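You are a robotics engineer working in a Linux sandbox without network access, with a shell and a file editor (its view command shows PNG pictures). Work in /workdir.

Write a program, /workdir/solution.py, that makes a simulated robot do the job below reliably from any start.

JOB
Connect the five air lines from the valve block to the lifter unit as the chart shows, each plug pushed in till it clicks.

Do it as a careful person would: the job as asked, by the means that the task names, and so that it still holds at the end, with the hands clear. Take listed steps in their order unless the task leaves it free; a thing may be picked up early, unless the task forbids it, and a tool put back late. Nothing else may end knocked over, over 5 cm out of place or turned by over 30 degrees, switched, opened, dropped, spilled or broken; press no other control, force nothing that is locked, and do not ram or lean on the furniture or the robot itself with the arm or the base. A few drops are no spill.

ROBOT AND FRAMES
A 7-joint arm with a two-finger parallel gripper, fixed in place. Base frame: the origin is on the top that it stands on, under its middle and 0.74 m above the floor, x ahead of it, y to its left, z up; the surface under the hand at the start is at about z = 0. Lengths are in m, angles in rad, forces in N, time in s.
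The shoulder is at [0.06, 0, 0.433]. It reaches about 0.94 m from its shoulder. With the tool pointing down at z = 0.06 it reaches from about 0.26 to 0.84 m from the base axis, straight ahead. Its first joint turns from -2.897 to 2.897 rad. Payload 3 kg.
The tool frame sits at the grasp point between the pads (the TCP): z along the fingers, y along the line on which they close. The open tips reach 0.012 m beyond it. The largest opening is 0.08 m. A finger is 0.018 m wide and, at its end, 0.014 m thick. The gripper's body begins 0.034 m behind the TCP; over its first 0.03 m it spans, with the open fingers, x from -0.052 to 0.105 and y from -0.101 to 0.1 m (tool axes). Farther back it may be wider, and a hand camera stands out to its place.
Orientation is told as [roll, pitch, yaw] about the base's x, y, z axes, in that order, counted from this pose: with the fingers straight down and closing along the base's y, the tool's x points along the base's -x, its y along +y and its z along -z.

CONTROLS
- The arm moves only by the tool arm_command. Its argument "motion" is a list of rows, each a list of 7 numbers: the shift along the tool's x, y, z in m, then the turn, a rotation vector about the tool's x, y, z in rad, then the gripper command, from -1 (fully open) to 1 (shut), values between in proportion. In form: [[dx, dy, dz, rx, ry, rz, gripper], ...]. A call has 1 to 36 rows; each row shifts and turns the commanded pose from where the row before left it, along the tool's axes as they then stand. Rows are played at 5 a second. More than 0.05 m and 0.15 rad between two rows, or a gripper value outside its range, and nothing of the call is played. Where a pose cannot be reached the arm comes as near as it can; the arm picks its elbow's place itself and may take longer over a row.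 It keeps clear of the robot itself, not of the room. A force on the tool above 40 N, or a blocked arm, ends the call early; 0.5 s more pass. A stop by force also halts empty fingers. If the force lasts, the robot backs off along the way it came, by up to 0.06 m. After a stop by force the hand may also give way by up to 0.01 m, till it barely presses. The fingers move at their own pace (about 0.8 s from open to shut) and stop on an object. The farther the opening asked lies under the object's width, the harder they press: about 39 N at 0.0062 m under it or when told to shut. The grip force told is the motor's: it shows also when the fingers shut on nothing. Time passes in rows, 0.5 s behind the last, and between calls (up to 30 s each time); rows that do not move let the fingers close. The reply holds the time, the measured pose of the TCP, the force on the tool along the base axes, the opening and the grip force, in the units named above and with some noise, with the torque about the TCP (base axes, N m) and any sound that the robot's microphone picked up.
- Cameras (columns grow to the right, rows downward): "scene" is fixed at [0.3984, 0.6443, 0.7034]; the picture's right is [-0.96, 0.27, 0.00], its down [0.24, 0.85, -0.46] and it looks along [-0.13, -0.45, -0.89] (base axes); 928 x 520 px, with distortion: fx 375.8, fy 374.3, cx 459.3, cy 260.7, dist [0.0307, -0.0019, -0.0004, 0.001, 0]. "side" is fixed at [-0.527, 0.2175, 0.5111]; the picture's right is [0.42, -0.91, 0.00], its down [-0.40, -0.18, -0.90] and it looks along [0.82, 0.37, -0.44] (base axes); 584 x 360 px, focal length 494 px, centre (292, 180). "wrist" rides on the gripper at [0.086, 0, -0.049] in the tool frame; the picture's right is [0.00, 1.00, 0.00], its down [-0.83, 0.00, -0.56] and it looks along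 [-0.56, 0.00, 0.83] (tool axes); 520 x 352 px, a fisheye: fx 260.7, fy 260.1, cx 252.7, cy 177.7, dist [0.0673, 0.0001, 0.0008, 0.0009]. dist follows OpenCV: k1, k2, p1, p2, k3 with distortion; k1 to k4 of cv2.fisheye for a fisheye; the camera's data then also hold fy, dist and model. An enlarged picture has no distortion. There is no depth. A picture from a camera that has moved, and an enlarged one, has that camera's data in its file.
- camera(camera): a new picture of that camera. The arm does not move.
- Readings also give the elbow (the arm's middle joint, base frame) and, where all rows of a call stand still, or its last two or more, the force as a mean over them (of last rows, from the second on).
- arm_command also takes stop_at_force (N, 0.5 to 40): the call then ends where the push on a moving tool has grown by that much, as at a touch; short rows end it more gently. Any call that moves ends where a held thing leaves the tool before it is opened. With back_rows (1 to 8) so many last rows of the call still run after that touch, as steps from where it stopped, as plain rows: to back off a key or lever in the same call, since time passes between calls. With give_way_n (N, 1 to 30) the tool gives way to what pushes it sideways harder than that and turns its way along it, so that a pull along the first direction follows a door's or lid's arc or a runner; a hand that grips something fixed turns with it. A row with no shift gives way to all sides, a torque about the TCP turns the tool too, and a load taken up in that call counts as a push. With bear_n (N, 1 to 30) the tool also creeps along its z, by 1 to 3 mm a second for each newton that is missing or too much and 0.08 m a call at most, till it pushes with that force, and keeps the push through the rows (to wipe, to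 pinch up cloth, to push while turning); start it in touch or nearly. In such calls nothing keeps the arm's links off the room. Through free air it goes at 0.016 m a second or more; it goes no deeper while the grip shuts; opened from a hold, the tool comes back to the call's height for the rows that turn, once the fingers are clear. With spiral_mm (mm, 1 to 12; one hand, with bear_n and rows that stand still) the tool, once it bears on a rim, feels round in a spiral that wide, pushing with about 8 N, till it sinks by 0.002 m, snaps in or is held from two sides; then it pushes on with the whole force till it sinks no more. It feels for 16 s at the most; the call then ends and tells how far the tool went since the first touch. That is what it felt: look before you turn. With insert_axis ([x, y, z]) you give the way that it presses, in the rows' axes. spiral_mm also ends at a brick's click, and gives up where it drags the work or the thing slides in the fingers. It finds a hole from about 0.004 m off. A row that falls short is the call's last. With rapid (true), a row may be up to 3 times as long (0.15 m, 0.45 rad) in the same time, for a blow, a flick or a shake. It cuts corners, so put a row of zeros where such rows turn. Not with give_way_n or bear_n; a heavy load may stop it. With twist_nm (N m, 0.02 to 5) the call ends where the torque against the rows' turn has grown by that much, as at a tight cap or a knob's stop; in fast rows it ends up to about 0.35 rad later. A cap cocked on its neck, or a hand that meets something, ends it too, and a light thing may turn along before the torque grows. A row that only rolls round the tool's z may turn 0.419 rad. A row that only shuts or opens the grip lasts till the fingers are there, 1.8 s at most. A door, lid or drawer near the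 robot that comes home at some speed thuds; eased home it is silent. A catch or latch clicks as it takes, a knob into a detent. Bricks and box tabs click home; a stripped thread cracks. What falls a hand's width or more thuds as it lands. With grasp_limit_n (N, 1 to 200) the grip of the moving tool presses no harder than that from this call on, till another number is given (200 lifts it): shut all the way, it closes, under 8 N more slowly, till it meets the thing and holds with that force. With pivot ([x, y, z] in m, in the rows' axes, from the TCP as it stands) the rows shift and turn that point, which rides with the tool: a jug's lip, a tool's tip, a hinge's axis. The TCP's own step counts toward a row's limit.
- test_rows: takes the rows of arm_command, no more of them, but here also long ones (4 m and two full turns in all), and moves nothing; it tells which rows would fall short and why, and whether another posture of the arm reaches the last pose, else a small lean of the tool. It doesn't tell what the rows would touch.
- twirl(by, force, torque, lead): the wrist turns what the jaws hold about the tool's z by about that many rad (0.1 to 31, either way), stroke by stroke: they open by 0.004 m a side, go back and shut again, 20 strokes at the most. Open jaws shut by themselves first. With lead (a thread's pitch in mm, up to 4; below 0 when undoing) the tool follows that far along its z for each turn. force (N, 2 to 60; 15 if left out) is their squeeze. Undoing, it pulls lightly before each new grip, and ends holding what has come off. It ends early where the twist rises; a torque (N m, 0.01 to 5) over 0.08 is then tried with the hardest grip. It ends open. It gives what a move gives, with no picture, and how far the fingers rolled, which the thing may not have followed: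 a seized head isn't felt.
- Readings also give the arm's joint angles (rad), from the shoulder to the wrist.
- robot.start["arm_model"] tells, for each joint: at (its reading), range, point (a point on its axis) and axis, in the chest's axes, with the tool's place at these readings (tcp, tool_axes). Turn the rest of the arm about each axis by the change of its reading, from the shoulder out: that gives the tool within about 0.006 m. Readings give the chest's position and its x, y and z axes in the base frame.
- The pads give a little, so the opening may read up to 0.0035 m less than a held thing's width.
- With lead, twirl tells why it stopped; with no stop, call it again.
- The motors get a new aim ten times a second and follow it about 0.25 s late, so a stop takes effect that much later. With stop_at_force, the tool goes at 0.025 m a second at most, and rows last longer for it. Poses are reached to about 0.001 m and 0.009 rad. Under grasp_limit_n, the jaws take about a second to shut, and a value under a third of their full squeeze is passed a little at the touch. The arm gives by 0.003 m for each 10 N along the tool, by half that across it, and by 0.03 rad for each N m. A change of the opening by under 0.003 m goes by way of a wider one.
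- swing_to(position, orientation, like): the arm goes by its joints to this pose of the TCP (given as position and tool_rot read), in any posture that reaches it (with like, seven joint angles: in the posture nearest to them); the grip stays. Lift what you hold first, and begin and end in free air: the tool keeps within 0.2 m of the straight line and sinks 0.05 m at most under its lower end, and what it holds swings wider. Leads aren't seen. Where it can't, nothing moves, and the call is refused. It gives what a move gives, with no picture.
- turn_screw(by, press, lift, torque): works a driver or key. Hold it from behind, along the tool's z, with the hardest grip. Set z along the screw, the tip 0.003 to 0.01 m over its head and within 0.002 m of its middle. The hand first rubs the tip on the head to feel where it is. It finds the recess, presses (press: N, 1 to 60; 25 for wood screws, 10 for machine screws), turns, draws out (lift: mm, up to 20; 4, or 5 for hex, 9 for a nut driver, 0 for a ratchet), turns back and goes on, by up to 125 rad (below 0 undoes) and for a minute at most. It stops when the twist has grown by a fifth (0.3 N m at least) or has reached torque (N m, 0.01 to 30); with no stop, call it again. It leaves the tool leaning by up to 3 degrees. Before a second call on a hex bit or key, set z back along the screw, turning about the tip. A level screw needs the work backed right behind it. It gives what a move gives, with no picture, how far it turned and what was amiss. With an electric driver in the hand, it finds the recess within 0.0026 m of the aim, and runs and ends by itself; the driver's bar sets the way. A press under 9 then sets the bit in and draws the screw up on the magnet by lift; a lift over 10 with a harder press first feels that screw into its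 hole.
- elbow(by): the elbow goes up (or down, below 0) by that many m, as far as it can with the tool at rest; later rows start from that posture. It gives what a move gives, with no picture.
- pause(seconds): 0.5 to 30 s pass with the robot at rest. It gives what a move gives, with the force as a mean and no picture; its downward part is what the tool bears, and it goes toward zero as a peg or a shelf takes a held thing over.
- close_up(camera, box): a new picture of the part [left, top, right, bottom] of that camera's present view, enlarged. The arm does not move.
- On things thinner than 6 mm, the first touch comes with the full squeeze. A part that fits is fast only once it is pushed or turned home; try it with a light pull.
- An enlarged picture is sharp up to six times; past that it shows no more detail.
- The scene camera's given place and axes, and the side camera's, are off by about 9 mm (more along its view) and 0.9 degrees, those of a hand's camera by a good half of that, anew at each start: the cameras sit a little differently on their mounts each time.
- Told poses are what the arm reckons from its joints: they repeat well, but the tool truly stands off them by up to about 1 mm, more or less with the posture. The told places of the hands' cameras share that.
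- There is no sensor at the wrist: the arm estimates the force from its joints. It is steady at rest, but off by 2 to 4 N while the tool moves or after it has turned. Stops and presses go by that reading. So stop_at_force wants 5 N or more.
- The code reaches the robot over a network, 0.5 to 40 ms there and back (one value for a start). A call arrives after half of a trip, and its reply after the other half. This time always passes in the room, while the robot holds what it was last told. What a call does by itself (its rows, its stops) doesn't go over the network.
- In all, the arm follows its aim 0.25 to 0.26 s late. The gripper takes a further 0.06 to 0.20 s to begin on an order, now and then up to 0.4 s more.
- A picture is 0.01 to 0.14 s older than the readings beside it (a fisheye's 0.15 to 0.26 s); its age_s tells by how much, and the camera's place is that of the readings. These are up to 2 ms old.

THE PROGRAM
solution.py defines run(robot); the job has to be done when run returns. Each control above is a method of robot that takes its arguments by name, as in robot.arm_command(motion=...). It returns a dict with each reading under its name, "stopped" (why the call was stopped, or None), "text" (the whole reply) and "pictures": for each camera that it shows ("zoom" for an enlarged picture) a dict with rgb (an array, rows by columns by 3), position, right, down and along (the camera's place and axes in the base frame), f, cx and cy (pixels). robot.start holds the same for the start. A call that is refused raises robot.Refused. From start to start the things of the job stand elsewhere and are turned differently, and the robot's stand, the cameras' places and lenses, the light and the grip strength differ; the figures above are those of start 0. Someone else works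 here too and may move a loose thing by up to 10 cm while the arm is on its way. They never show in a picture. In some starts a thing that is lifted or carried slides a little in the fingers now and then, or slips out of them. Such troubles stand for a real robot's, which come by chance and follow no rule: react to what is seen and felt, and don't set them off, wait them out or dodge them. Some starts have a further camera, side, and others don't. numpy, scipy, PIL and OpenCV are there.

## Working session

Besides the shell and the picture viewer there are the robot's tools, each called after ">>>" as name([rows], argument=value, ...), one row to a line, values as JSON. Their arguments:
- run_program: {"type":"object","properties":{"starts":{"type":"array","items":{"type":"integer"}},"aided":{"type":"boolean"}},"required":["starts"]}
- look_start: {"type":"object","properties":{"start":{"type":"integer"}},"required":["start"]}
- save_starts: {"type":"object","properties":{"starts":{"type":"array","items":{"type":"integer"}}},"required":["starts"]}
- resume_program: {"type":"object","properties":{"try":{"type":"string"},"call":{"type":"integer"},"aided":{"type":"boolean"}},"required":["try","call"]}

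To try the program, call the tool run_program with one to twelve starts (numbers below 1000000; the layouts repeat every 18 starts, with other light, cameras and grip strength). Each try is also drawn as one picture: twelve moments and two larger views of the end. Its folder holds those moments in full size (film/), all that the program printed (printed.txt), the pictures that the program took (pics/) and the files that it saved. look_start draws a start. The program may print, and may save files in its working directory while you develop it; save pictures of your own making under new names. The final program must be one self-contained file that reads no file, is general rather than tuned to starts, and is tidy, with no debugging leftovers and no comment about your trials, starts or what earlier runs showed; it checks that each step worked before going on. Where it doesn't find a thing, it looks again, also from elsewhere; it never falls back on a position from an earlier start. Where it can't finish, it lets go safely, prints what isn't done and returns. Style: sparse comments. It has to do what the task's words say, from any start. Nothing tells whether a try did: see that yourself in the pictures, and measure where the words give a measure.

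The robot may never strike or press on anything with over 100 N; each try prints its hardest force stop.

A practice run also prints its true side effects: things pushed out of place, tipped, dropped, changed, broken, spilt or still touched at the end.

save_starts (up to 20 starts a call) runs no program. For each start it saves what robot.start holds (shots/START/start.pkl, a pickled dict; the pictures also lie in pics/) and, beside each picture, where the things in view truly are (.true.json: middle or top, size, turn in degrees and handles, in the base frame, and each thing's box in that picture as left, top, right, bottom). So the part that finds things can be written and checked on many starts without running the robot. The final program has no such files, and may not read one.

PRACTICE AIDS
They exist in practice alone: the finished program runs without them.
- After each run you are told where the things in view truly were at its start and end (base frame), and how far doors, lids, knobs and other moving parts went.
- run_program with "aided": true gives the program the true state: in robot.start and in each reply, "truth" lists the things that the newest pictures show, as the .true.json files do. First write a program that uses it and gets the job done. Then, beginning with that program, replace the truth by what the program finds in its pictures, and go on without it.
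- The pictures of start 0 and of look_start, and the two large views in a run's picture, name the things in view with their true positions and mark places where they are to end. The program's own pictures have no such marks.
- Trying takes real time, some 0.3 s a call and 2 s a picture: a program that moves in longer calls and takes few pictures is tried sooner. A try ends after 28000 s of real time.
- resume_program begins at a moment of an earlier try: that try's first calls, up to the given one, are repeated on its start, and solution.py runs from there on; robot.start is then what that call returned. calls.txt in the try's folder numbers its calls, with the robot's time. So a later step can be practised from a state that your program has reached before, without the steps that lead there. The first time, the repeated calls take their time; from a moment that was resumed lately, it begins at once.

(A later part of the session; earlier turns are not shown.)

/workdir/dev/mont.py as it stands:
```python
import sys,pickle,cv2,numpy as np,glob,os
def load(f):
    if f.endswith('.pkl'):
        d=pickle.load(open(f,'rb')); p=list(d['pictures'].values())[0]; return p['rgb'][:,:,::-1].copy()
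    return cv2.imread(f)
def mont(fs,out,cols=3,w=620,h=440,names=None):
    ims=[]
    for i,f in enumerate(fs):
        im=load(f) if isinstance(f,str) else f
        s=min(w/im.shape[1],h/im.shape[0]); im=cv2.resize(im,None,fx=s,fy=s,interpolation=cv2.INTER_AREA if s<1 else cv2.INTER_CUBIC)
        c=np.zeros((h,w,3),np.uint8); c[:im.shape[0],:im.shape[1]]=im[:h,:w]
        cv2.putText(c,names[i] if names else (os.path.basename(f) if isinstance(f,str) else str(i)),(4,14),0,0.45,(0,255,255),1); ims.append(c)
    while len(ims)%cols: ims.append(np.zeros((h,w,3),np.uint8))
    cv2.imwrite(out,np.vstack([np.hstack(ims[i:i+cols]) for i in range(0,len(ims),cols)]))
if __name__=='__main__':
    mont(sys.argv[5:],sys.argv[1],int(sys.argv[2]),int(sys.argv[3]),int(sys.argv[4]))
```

>>> run_program(starts=[14400,14401,14402,14404,14405,14407,14408,14409,14410,14413,14416,14417])

```text
start 14400: the program ran to its end; ended at 437 s after 285 calls; force stops 1, the hardest at 40 N; side effects: none; picture: runs/040_start14400/film.png
truly, at the start (base frame, m): red air line middle [0.128, 0.663, 0.003]; red plug middle [0.233, 0.606, 0.008], turned -133.0 degrees; red plug middle [0.193, 0.562, 0.008], turned -133.0 degrees; blue air line middle [0.01, 0.408, 0.003]; blue plug middle [0.107, 0.338, 0.008], turned -140.0 degrees; blue plug middle [0.061, 0.3, 0.008], turned -140.0 degrees; yellow air line middle [0.234, 0.724, 0.005]; yellow plug middle [0.347, 0.681, 0.007], turned -128.0 degrees; yellow plug middle [0.315, 0.641, 0.007], turned -121.0 degrees; black air line middle [0.089, 0.512, 0.003]; black plug middle [0.207, 0.491, 0.008], turned -114.0 degrees; black plug middle [0.183, 0.437, 0.008], turned -114.0 degrees; green air line middle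 [0.283, 0.672, 0.003]; green plug middle [0.384, 0.606, 0.008], turned -139.0 degrees; green plug middle [0.338, 0.567, 0.008], turned -134.0 degrees
truly, at the end (base frame, m): red air line middle [0.257, 0.533, 0.025]; red plug middle [0.425, 0.586, 0.042], turned -134.0 degrees; red plug middle [0.206, 0.367, 0.042], turned -135.0 degrees; blue air line middle [0.243, 0.547, 0.021]; blue plug middle [0.397, 0.558, 0.042], turned -135.0 degrees; blue plug middle [0.234, 0.395, 0.042], turned -135.0 degrees; yellow air line middle [0.203, 0.476, 0.02]; yellow plug middle [0.368, 0.53, 0.042], turned -135.0 degrees; yellow plug middle [0.149, 0.311, 0.042], turned -137.0 degrees; black air line middle [0.174, 0.446, 0.022]; black plug middle [0.34, 0.502, 0.042], turned -133.0 degrees; black plug middle [0.121, 0.282, 0.042], turned -135.0 degrees; green air line middle [0.171, 0.482, 0.019]; green plug middle [0.312, 0.473, 0.042], turned -134.0 degrees; green plug middle [0.177, 0.339, 0.042], turned -135.0 degrees; air line chart middle [0.473, 0.311, 0.133], turned -126.0 degrees
All five air lines are connected.

start 14401: the program ran to its end; ended at 509 s after 312 calls; force stops 0; side effects: none; picture: runs/040_start14401/film.png
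truly, at the start (base frame, m): red air line middle [0.497, 0.32, 0.003]; red plug middle [0.569, 0.224, 0.008], turned -157.0 degrees; red plug middle [0.514, 0.201, 0.008], turned -157.0 degrees; blue air line middle [0.37, 0.282, 0.004]; blue plug middle [0.364, 0.157, 0.008], turned 146.0 degrees; blue plug middle [0.315, 0.191, 0.008], turned 146.0 degrees; yellow air line middle [0.729, 0.313, 0.004]; yellow plug middle [0.814, 0.23, 0.008], turned -149.0 degrees; yellow plug middle [0.763, 0.199, 0.008], turned -149.0 degrees; black air line middle [0.388, 0.349, 0.003]; black plug middle [0.453, 0.248, 0.008], turned -162.0 degrees; black plug middle [0.396, 0.229, 0.008], turned -162.0 degrees; green air line middle [0.671, 0.334, 0.004]; green plug middle [0.707, 0.219, 0.008], turned -179.0 degrees; green plug middle [0.647, 0.218, 0.008], turned -178.0 degrees
truly, at the end (base frame, m): red air line middle [0.609, 0.193, 0.02]; red plug middle [0.765, 0.114, 0.042], turned -179.0 degrees; red plug middle [0.455, 0.114, 0.042], turned -180.0 degrees; blue air line middle [0.595, 0.21, 0.023]; blue plug middle [0.725, 0.114, 0.042], turned 180.0 degrees; blue plug middle [0.495, 0.114, 0.042], turned -180.0 degrees; yellow air line middle [0.529, 0.192, 0.021]; yellow plug middle [0.685, 0.114, 0.042], turned -179.0 degrees; yellow plug middle [0.375, 0.114, 0.042], turned -180.0 degrees; black air line middle [0.491, 0.193, 0.036]; black plug middle [0.645, 0.114, 0.042], turned -179.0 degrees; black plug middle [0.335, 0.114, 0.042], turned 0.0 degrees; green air line middle [0.511, 0.219, 0.02]; green plug middle [0.415, 0.114, 0.042], turned 0.0 degrees; green plug middle [0.605, 0.114, 0.042], turned 0.0 degrees; air line chart middle [0.456,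 -0.137, 0.133], turned -175.0 degrees
All five air lines are connected.

start 14402: the program ran to its end; ended at 508 s after 305 calls; force stops 0; side effects: none; picture: runs/040_start14402/film.png
truly, at the start (base frame, m): red air line middle [0.434, 0.334, 0.004]; red plug middle [0.521, 0.253, 0.007], turned -151.0 degrees; red plug middle [0.47, 0.218, 0.007], turned -149.0 degrees; blue air line middle [0.321, 0.43, 0.003]; blue plug middle [0.339, 0.312, 0.008], turned 175.0 degrees; blue plug middle [0.28, 0.318, 0.008], turned 174.0 degrees; yellow air line middle [0.735, 0.315, 0.003]; yellow plug middle [0.731, 0.196, 0.008], turned 164.0 degrees; yellow plug middle [0.674, 0.212, 0.008], turned 164.0 degrees; black air line middle [0.391, 0.359, 0.004]; black plug middle [0.414, 0.242, 0.008], turned 179.0 degrees; black plug middle [0.355, 0.245, 0.008], turned 179.0 degrees; green air line middle [0.585, 0.325, 0.003]; green plug middle [0.629, 0.213, 0.008], turned -173.0 degrees; green plug middle [0.569, 0.206, 0.008], turned -173.0 degrees; air line chart middle [0.469, -0.063, 0.133], turned -177.0 degrees
truly, at the end (base frame, m): red air line middle [0.559, 0.243, 0.021]; red plug middle [0.715, 0.164, 0.042], turned -179.0 degrees; red plug middle [0.405, 0.164, 0.042], turned 180.0 degrees; blue air line middle [0.558, 0.264, 0.02]; blue plug middle [0.675, 0.164, 0.042], turned -180.0 degrees; blue plug middle [0.445, 0.164, 0.042], turned 180.0 degrees; yellow air line middle [0.479, 0.244, 0.024]; yellow plug middle [0.635, 0.164, 0.042], turned -180.0 degrees; yellow plug middle [0.325, 0.164, 0.042], turned 180.0 degrees; black air line middle [0.442, 0.243, 0.025]; black plug middle [0.595, 0.164, 0.042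], turned -180.0 degrees; black plug middle [0.285, 0.164, 0.042], turned 179.0 degrees; green air line middle [0.46, 0.268, 0.017]; green plug middle [0.555, 0.164, 0.042], turned 180.0 degrees; green plug middle [0.365, 0.164, 0.042], turned -180.0 degrees; air line chart middle [0.469, -0.063, 0.133], turned -177.0 degrees
All five air lines are connected.

start 14404: the program ran to its end; ended at 545 s after 336 calls; force stops 1, the hardest at 40 N; side effects: none; picture: runs/040_start14404/film.png
truly, at the start (base frame, m): red air line middle [0.124, 0.569, 0.005]; red plug middle [0.232, 0.511, 0.007], turned -132.0 degrees; red plug middle [0.188, 0.471, 0.007], turned -131.0 degrees; blue air line middle [-0.096, 0.449, 0.003]; blue plug middle [0.024, 0.451, 0.008], turned -104.0 degrees; blue plug middle [0.01, 0.393, 0.008], turned -104.0 degrees; yellow air line middle [0.243, 0.72, 0.006]; yellow plug middle [0.358, 0.696, 0.007], turned -114.0 degrees; yellow plug middle [0.335, 0.641, 0.007], turned -123.0 degrees; black air line middle [0.086, 0.498, 0.004]; black plug middle [0.176, 0.426, 0.007], turned -144.0 degrees; black plug middle [0.136, 0.386, 0.008], turned -142.0 degrees; green air line middle [0.246, 0.7, 0.003]; green plug middle [0.301, 0.587, 0.008], turned -167.0 degrees; green plug middle [0.237, 0.586, 0.008], turned -163.0 degrees
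truly, at the end (base frame, m): red air line middle [0.258, 0.532, 0.02]; red plug middle [0.425, 0.586, 0.042], turned -134.0 degrees; red plug middle [0.206, 0.367, 0.042], turned -135.0 degrees; blue air line middle [0.243, 0.547, 0.023]; blue plug middle [0.396, 0.558, 0.042], turned -134.0 degrees; blue plug middle [0.234, 0.395, 0.042], turned -135.0 degrees; yellow air line middle [0.204, 0.475, 0.025]; yellow plug middle [0.149, 0.311, 0.042], turned -135.0 degrees; yellow plug middle [0.368, 0.53, 0.042], turned 46.0 degrees; black air line middle [0.181, 0.445, 0.027]; black plug middle [0.34, 0.501, 0.042], turned -135.0 degrees; black plug middle [0.121, 0.282, 0.042], turned 45.0 degrees; green air line middle [0.169, 0.48, 0.021]; green plug middle [0.177, 0.339, 0.042], turned 45.0 degrees; green plug middle [0.312, 0.473, 0.042], turned 45.0 degrees; air line chart middle [0.464, 0.286, 0.133], turned -139.0 degrees
All five air lines are connected.

start 14405: the program ran to its end; ended at 574 s after 352 calls; force stops 0; side effects: none; picture: runs/040_start14405/film.png
truly, at the start (base frame, m): red air line middle [0.511, 0.347, 0.003]; red plug middle [0.57, 0.242, 0.008], turned -165.0 degrees; red plug middle [0.512, 0.227, 0.008], turned -165.0 degrees; blue air line middle [0.343, 0.258, 0.003]; blue plug middle [0.375, 0.143, 0.008], turned -179.0 degrees; blue plug middle [0.315, 0.142, 0.008], turned -179.0 degrees; yellow air line middle [0.722, 0.277, 0.003]; yellow plug middle [0.808, 0.194, 0.008], turned -148.0 degrees; yellow plug middle [0.757, 0.163, 0.008], turned -148.0 degrees; black air line middle [0.418, 0.318, 0.003]; black plug middle [0.451, 0.203, 0.008], turned -179.0 degrees; black plug middle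 [0.391, 0.202, 0.008], turned -179.0 degrees; green air line middle [0.617, 0.34, 0.003]; green plug middle [0.68, 0.238, 0.008], turned -163.0 degrees; green plug middle [0.623, 0.221, 0.008], turned -163.0 degrees; air line chart middle [0.449, -0.135, 0.133], turned -173.0 degrees
truly, at the end (base frame, m): red air line middle [0.608, 0.195, 0.024]; red plug middle [0.765, 0.114, 0.042], turned -179.0 degrees; red plug middle [0.455, 0.114, 0.042], turned 180.0 degrees; blue air line middle [0.607, 0.214, 0.021]; blue plug middle [0.725, 0.114, 0.042], turned -180.0 degrees; blue plug middle [0.495, 0.114, 0.042], turned 180.0 degrees; yellow air line middle [0.53, 0.193, 0.023]; yellow plug middle [0.685, 0.114, 0.042], turned -180.0 degrees; yellow plug middle [0.375, 0.114, 0.042], turned 180.0 degrees; black air line middle [0.49, 0.194, 0.026]; black plug middle [0.645, 0.114, 0.042], turned -180.0 degrees; black plug middle [0.335, 0.114, 0.042], turned -180.0 degrees; green air line middle [0.511, 0.218, 0.016]; green plug middle [0.605, 0.114, 0.042], turned -180.0 degrees; green plug middle [0.415, 0.114, 0.042], turned 180.0 degrees; air line chart middle [0.449, -0.135, 0.133], turned -173.0 degrees
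All five air lines are connected.

start 14407: the program ran to its end; ended at 476 s after 291 calls; force stops 0; side effects: none; picture: runs/040_start14407/film.png
truly, at the start (base frame, m): red air line middle [0.436, 0.312, 0.003]; red plug middle [0.52, 0.225, 0.008], turned -150.0 degrees; red plug middle [0.468, 0.196, 0.008], turned -150.0 degrees; blue air line middle [0.315, 0.294, 0.003]; blue plug middle [0.323, 0.169, 0.008], turned 156.0 degrees; blue plug middle [0.268, 0.193, 0.008], turned 156.0 degrees; yellow air line middle [0.769, 0.212, 0.003]; yellow plug middle [0.837, 0.113, 0.008], turned -160.0 degrees; yellow plug middle [0.781, 0.093, 0.008], turned -160.0 degrees; black air line middle [0.382, 0.366, 0.004]; black plug middle [0.411, 0.25, 0.007], turned -179.0 degrees; black plug middle [0.353, 0.25, 0.008], turned 180.0 degrees; green air line middle [0.57, 0.335, 0.003]; green plug middle [0.651, 0.246, 0.008], turned -153.0 degrees; green plug middle [0.597, 0.218, 0.008], turned -153.0 degrees
truly, at the end (base frame, m): red air line middle [0.558, 0.196, 0.029]; red plug middle [0.715, 0.114, 0.042], turned -179.0 degrees; red plug middle [0.405, 0.114, 0.042], turned -180.0 degrees; blue air line middle [0.55, 0.212, 0.02]; blue plug middle [0.675, 0.114, 0.042], turned -180.0 degrees; blue plug middle [0.445, 0.114, 0.042], turned -180.0 degrees; yellow air line middle [0.48, 0.195, 0.025]; yellow plug middle [0.635, 0.114, 0.042], turned -179.0 degrees; yellow plug middle [0.325, 0.114, 0.042], turned 180.0 degrees; black air line middle [0.44, 0.194, 0.026]; black plug middle [0.595, 0.114, 0.042], turned -180.0 degrees; black plug middle [0.285, 0.114, 0.042], turned 180.0 degrees; green air line middle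 [0.453, 0.218, 0.017]; green plug middle [0.555, 0.114, 0.042], turned -180.0 degrees; green plug middle [0.365, 0.114, 0.042], turned 180.0 degrees; air line chart middle [0.471, -0.129, 0.133], turned 180.0 degrees
All five air lines are connected.

start 14408: the program ran to its end; ended at 545 s after 332 calls; force stops 0; side effects: none; picture: runs/040_start14408/film.png
truly, at the start (base frame, m): red air line middle [0.562, 0.394, 0.003]; red plug middle [0.57, 0.275, 0.008], turned 170.0 degrees; red plug middle [0.511, 0.286, 0.008], turned 170.0 degrees; blue air line middle [0.357, 0.428, 0.003]; blue plug middle [0.392, 0.313, 0.008], turned -177.0 degrees; blue plug middle [0.333, 0.31, 0.008], turned -177.0 degrees; yellow air line middle [0.785, 0.322, 0.004]; yellow plug middle [0.848, 0.222, 0.008], turned -161.0 degrees; yellow plug middle [0.792, 0.202, 0.007], turned -170.0 degrees; black air line middle [0.48, 0.296, 0.003]; black plug middle [0.566, 0.206, 0.008], turned -177.0 degrees; black plug middle [0.506, 0.203, 0.008], turned -177.0 degrees; green air line middle [0.7, 0.379, 0.005]; green plug middle [0.685, 0.263, 0.007], turned 155.0 degrees; green plug middle [0.629, 0.28, 0.007], turned 162.0 degrees; air line chart middle [0.467, -0.073, 0.133], turned 176.0 degrees
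truly, at the end (base frame, m): red air line middle [0.611, 0.245, 0.023]; red plug middle [0.765, 0.164, 0.042], turned -179.0 degrees; red plug middle [0.455, 0.164, 0.042], turned 180.0 degrees; blue air line middle [0.607, 0.264, 0.022]; blue plug middle [0.725, 0.164, 0.042], turned -179.0 degrees; blue plug middle [0.495, 0.164, 0.042], turned -179.0 degrees; yellow air line middle [0.53, 0.245, 0.025]; yellow plug middle [0.685, 0.164, 0.042], turned -180.0 degrees; yellow plug middle [0.375, 0.164, 0.042], turned 180.0 degrees; black air line middle [0.483, 0.238, 0.022]; black plug middle [0.645, 0.164, 0.042], turned -179.0 degrees; black plug middle [0.335, 0.164, 0.042], turned -180.0 degrees; green air line middle [0.506, 0.268, 0.017]; green plug middle [0.605, 0.164, 0.042], turned -179.0 degrees; green plug middle [0.415, 0.164, 0.042], turned 180.0 degrees; air line chart middle [0.467, -0.073, 0.133], turned 176.0 degrees
All five air lines are connected.

start 14409: the program ran to its end; ended at 442 s after 257 calls; force stops 0; side effects: none; picture: runs/040_start14409/film.png
truly, at the start (base frame, m): red air line middle [0.533, 0.478, 0.003]; red plug middle [0.592, 0.374, 0.008], turned -165.0 degrees; red plug middle [0.535, 0.358, 0.008], turned -165.0 degrees; blue air line middle [0.33, 0.393, 0.003]; blue plug middle [0.284, 0.283, 0.008], turned 143.0 degrees; blue plug middle [0.236, 0.319, 0.008], turned 143.0 degrees; yellow air line middle [0.74, 0.381, 0.003]; yellow plug middle [0.788, 0.271, 0.008], turned -171.0 degrees; yellow plug middle [0.729, 0.261, 0.008], turned -171.0 degrees; black air line middle [0.412, 0.445, 0.005]; black plug middle [0.444, 0.329, 0.008], turned -177.0 degrees; black plug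 middle [0.39, 0.329, 0.007], turned 179.0 degrees; green air line middle [0.538, 0.389, 0.007]; green plug middle [0.55, 0.269, 0.008], turned 168.0 degrees; green plug middle [0.492, 0.281, 0.008], turned 168.0 degrees; air line chart middle [0.463, -0.024, 0.133], turned 177.0 degrees
truly, at the end (base frame, m): red air line middle [0.558, 0.295, 0.023]; red plug middle [0.715, 0.214, 0.041], turned -179.0 degrees; red plug middle [0.405, 0.214, 0.042], turned 180.0 degrees; blue air line middle [0.558, 0.315, 0.022]; blue plug middle [0.675, 0.214, 0.042], turned -179.0 degrees; blue plug middle [0.445, 0.214, 0.042], turned -180.0 degrees; yellow air line middle [0.48, 0.295, 0.027]; yellow plug middle [0.635, 0.214, 0.042], turned -180.0 degrees; yellow plug middle [0.325, 0.214, 0.042], turned 180.0 degrees; black air line middle [0.44, 0.292, 0.02]; black plug middle [0.595, 0.214, 0.042], turned -180.0 degrees; black plug middle [0.285, 0.214, 0.042], turned -180.0 degrees; green air line middle [0.456, 0.318, 0.018]; green plug middle [0.555, 0.214, 0.042], turned -179.0 degrees; green plug middle [0.365, 0.214, 0.042], turned -179.0 degrees; air line chart middle [0.463, -0.024, 0.133], turned 177.0 degrees
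All five air lines are connected.

start 14410: the program ran to its end; ended at 508 s after 330 calls; force stops 0; side effects: none; picture: runs/040_start14410/film.png
truly, at the start (base frame, m): red air line middle [0.095, 0.648, 0.003]; red plug middle [0.213, 0.622, 0.008], turned -116.0 degrees; red plug middle [0.186, 0.569, 0.008], turned -117.0 degrees; blue air line middle [-0.04, 0.386, 0.003]; blue plug middle [0.063, 0.333, 0.008], turned -131.0 degrees; blue plug middle [0.032, 0.288, 0.008], turned -133.0 degrees; yellow air line middle [0.275, 0.725, 0.003]; yellow plug middle [0.383, 0.674, 0.008], turned -130.0 degrees; yellow plug middle [0.344, 0.628, 0.008], turned -130.0 degrees; black air line middle [0.047, 0.494, 0.005]; black plug middle [0.15, 0.451, 0.007], turned 73.0 degrees; black plug middle [0.101, 0.393, 0.008], turned 25.0 degrees; green air line middle [0.21, 0.634, 0.003]; green plug middle [0.306, 0.585, 0.008], turned -116.0 degrees; green plug middle [0.28, 0.531, 0.008], turned -116.0 degrees; air line chart middle [0.491, 0.332, 0.133], turned -142.0 degrees
truly, at the end (base frame, m): red air line middle [0.258, 0.532, 0.022]; red plug middle [0.425, 0.586, 0.043], turned -134.0 degrees; red plug middle [0.206, 0.367, 0.042], turned -136.0 degrees; blue air line middle [0.242, 0.546, 0.022]; blue plug middle [0.396, 0.558, 0.042], turned -134.0 degrees; blue plug middle [0.234, 0.395, 0.042], turned -135.0 degrees; yellow air line middle [0.203, 0.475, 0.021]; yellow plug middle [0.368, 0.53, 0.042], turned -134.0 degrees; yellow plug middle [0.149, 0.311, 0.042], turned -136.0 degrees; black air line middle [0.174, 0.447, 0.023]; black plug middle [0.121, 0.282, 0.042], turned 45.0 degrees; black plug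 middle [0.34, 0.501, 0.042], turned 45.0 degrees; green air line middle [0.183, 0.489, 0.021]; green plug middle [0.312, 0.473, 0.043], turned -135.0 degrees; green plug middle [0.177, 0.339, 0.042], turned -135.0 degrees; air line chart middle [0.491, 0.332, 0.133], turned -142.0 degrees
All five air lines are connected.

start 14413: the program ran to its end; ended at 474 s after 299 calls; force stops 0; side effects: none; picture: runs/040_start14413/film.png
truly, at the start (base frame, m): red air line middle [0.361, 0.473, 0.003]; red plug middle [0.474, 0.434, 0.008], turned -124.0 degrees; red plug middle [0.441, 0.384, 0.008], turned -124.0 degrees; blue air line middle [0.205, 0.21, 0.003]; blue plug middle [0.318, 0.168, 0.008], turned -124.0 degrees; blue plug middle [0.284, 0.119, 0.008], turned -124.0 degrees; yellow air line middle [0.555, 0.514, 0.003]; yellow plug middle [0.675, 0.51, 0.008], turned -107.0 degrees; yellow plug middle [0.658, 0.452, 0.008], turned -107.0 degrees; black air line middle [0.399, 0.349, 0.003]; black plug middle [0.48, 0.255, 0.008], turned -164.0 degrees; black plug middle [0.422, 0.238, 0.008], turned -164.0 degrees; green air line middle [0.444, 0.422, 0.006]; green plug middle [0.542, 0.354, 0.008], turned -141.0 degrees; green plug middle [0.495, 0.316, 0.008], turned -141.0 degrees
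truly, at the end (base frame, m): red air line middle [0.504, 0.356, 0.025]; red plug middle [0.672, 0.41, 0.042], turned -135.0 degrees; red plug middle [0.453, 0.19, 0.042], turned -135.0 degrees; blue air line middle [0.498, 0.373, 0.023]; blue plug middle [0.481, 0.219, 0.042], turned -135.0 degrees; blue plug middle [0.644, 0.381, 0.042], turned 45.0 degrees; yellow air line middle [0.449, 0.3, 0.024]; yellow plug middle [0.616, 0.353, 0.042], turned -135.0 degrees; yellow plug middle [0.397, 0.134, 0.042], turned -135.0 degrees; black air line middle [0.422, 0.269, 0.02]; black plug middle [0.587, 0.325, 0.042], turned -135.0 degrees; black plug middle [0.368, 0.105, 0.042], turned -135.0 degrees; green air line middle [0.418, 0.301, 0.017]; green plug middle [0.559, 0.296, 0.042], turned -135.0 degrees; green plug middle [0.425, 0.162, 0.042], turned -135.0 degrees; air line chart middle [0.761, 0.147, 0.133], turned -130.0 degrees
All five air lines are connected.

start 14416: the program ran to its end; ended at 482 s after 289 calls; force stops 0; side effects: none; picture: runs/040_start14416/film.png
truly, at the start (base frame, m): red air line middle [0.553, 0.324, 0.003]; red plug middle [0.593, 0.21, 0.008], turned -175.0 degrees; red plug middle [0.533, 0.205, 0.008], turned -175.0 degrees; blue air line middle [0.372, 0.353, 0.003]; blue plug middle [0.394, 0.236, 0.008], turned 176.0 degrees; blue plug middle [0.335, 0.24, 0.008], turned 176.0 degrees; yellow air line middle [0.732, 0.297, 0.003]; yellow plug middle [0.781, 0.188, 0.008], turned -171.0 degrees; yellow plug middle [0.722, 0.178, 0.008], turned -171.0 degrees; black air line middle [0.482, 0.225, 0.003]; black plug middle [0.489, 0.106, 0.008], turned 169.0 degrees; black plug middle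 [0.43, 0.117, 0.008], turned 169.0 degrees; green air line middle [0.655, 0.221, 0.003]; green plug middle [0.681, 0.104, 0.008], turned 178.0 degrees; green plug middle [0.621, 0.106, 0.008], turned 178.0 degrees
truly, at the end (base frame, m): red air line middle [0.61, 0.143, 0.021]; red plug middle [0.765, 0.064, 0.042], turned 180.0 degrees; red plug middle [0.455, 0.064, 0.042], turned 179.0 degrees; blue air line middle [0.607, 0.164, 0.021]; blue plug middle [0.725, 0.064, 0.043], turned -180.0 degrees; blue plug middle [0.495, 0.064, 0.042], turned -179.0 degrees; yellow air line middle [0.53, 0.132, 0.024]; yellow plug middle [0.685, 0.064, 0.042], turned 179.0 degrees; yellow plug middle [0.375, 0.064, 0.042], turned 180.0 degrees; black air line middle [0.49, 0.141, 0.018]; black plug middle [0.645, 0.064, 0.042], turned -179.0 degrees; black plug middle [0.335, 0.064, 0.042], turned 179.0 degrees; green air line middle [0.517, 0.167, 0.026]; green plug middle [0.415, 0.064, 0.042], turned -180.0 degrees; green plug middle [0.605, 0.064, 0.042], turned 1.0 degrees; air line chart middle [0.517, -0.205, 0.133], turned 177.0 degrees
All five air lines are connected.

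start 14417: the program ran to its end; ended at 505 s after 343 calls; force stops 0; side effects: none; picture: runs/040_start14417/film.png
truly, at the start (base frame, m): red air line middle [0.609, 0.451, 0.003]; red plug middle [0.583, 0.334, 0.008], turned 153.0 degrees; red plug middle [0.53, 0.361, 0.008], turned 153.0 degrees; blue air line middle [0.356, 0.497, 0.003]; blue plug middle [0.39, 0.382, 0.008], turned -178.0 degrees; blue plug middle [0.33, 0.381, 0.008], turned -178.0 degrees; yellow air line middle [0.79, 0.255, 0.003]; yellow plug middle [0.882, 0.179, 0.008], turned -144.0 degrees; black air line middle [0.412, 0.379, 0.003]; black plug middle [0.491, 0.289, 0.008], turned -153.0 degrees; black plug middle [0.438, 0.262, 0.008], turned -153.0 degrees; green air line middle [0.734, 0.393, 0.003]; green plug middle [0.775, 0.28, 0.008], turned -175.0 degrees; green plug middle [0.715, 0.275, 0.008], turned -175.0 degrees
truly, at the end (base frame, m): red air line middle [0.609, 0.293, 0.021]; red plug middle [0.765, 0.214, 0.042], turned -179.0 degrees; red plug middle [0.455, 0.214, 0.042], turned 180.0 degrees; blue air line middle [0.61, 0.314, 0.02]; blue plug middle [0.725, 0.214, 0.042], turned -180.0 degrees; blue plug middle [0.495, 0.214, 0.042], turned 180.0 degrees; yellow air line middle [0.53, 0.291, 0.031]; yellow plug middle [0.375, 0.214, 0.042], turned -180.0 degrees; yellow plug middle [0.685, 0.214, 0.043], turned 2.0 degrees; black air line middle [0.489, 0.293, 0.022]; black plug middle [0.645, 0.214, 0.042], turned -179.0 degrees; black plug middle [0.335, 0.214, 0.042], turned -180.0 degrees; green air line middle [0.51, 0.3, 0.022]; green plug middle [0.415, 0.214, 0.042], turned -180.0 degrees; green plug middle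 [0.605, 0.214, 0.042], turned -179.0 degrees; air line chart middle [0.639, -0.031, 0.133], turned 179.0 degrees
All five air lines are connected.
```

```bash
cd /workdir; md5sum solution.py; ls runs/040_start14400; cut -d' ' -f4- runs/040_*/calls.txt | sort | uniq -c | sort -rn | head -20 | cut -c1-200; cat runs/040_start14404/printed.txt; cat dev/fin.py; ls runs/040_start14404/pics | sed -n 1,12p; cat runs/040_start14404/pics/$(ls runs/040_start14404/pics | grep json | sed -n 30p) | head -c 600
```

```text
fff78b15beec64551b203a78feed4b3d  solution.py
calls.txt
film
film.png
pics
printed.txt
solution.py
   2373 arm_command
    839 close_up
    321 test_rows
    186 swing_to
     12 camera
All five air lines are connected.
import glob,sys,cv2
from mont import mont
F=[];N=[]
for r in sys.argv[1:]:
    for d in sorted(glob.glob(f'/workdir/runs/{int(r):03d}_start*')):
        im=cv2.imread(d+'/film.png'); F.append(im[600:900,690:1200]); N.append(d[14:])
mont(F,'/workdir/v/m.png',5,280,165,N)
000_scene.json
000_scene.png
000_side.json
000_side.png
000_wrist.json
000_wrist.png
002_zoom.json
002_zoom.png
003_zoom.json
003_zoom.png
006_zoom.json
006_zoom.png
{"position": [0.0285, 0.3814, 0.0705], "right": [0.6979, 0.6949, -0.1732], "down": [0.5768, -0.4019, 0.7112], "along": [0.4247, -0.5963, -0.6812], "f": 707.4, "cx": 235.2, "cy": -39.2, "age_s": 0.209}
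```

View /workdir/runs/040_start14404/film.png

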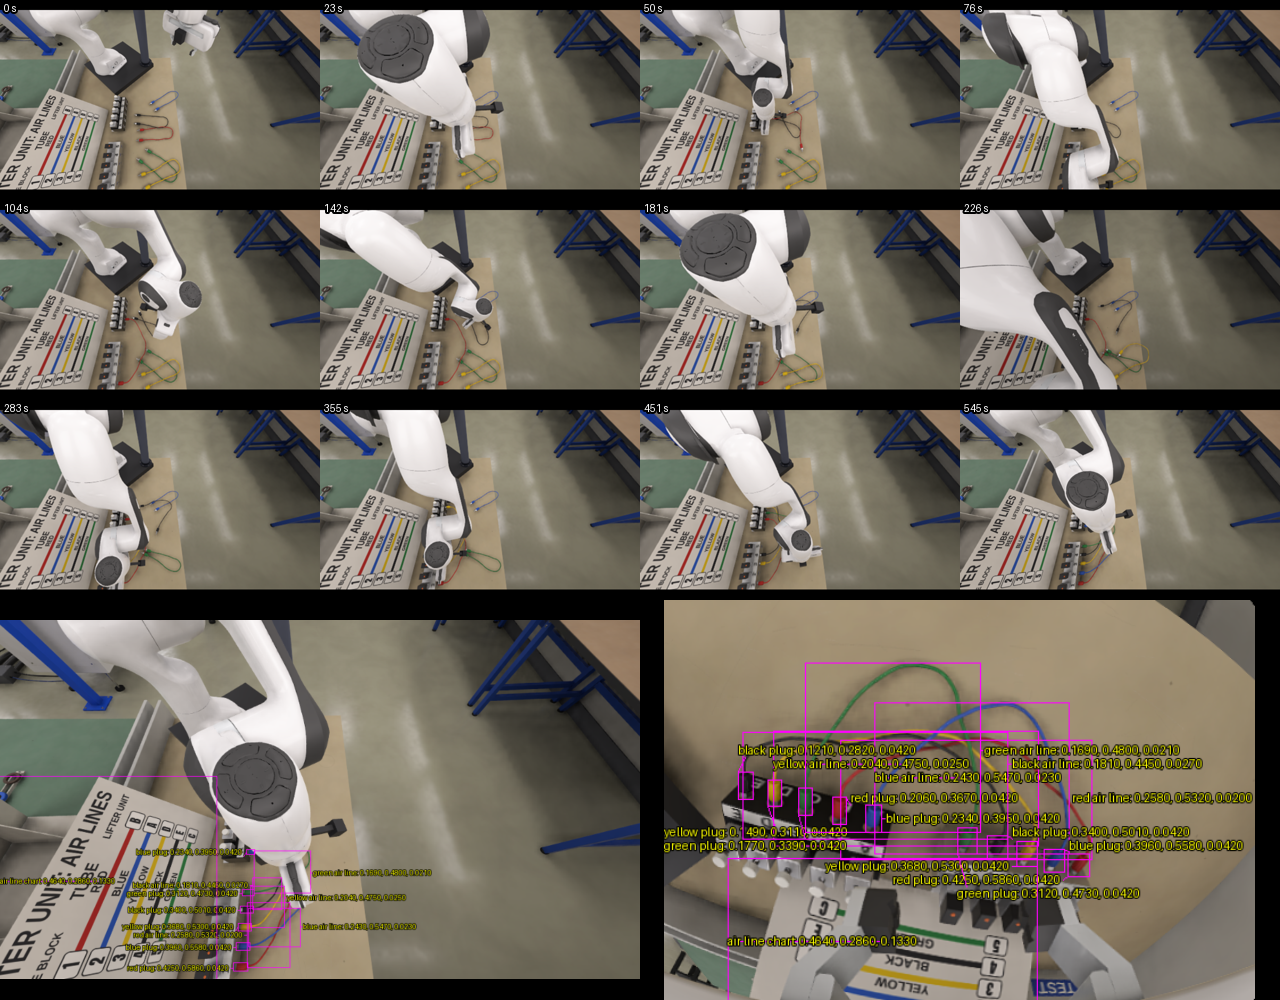

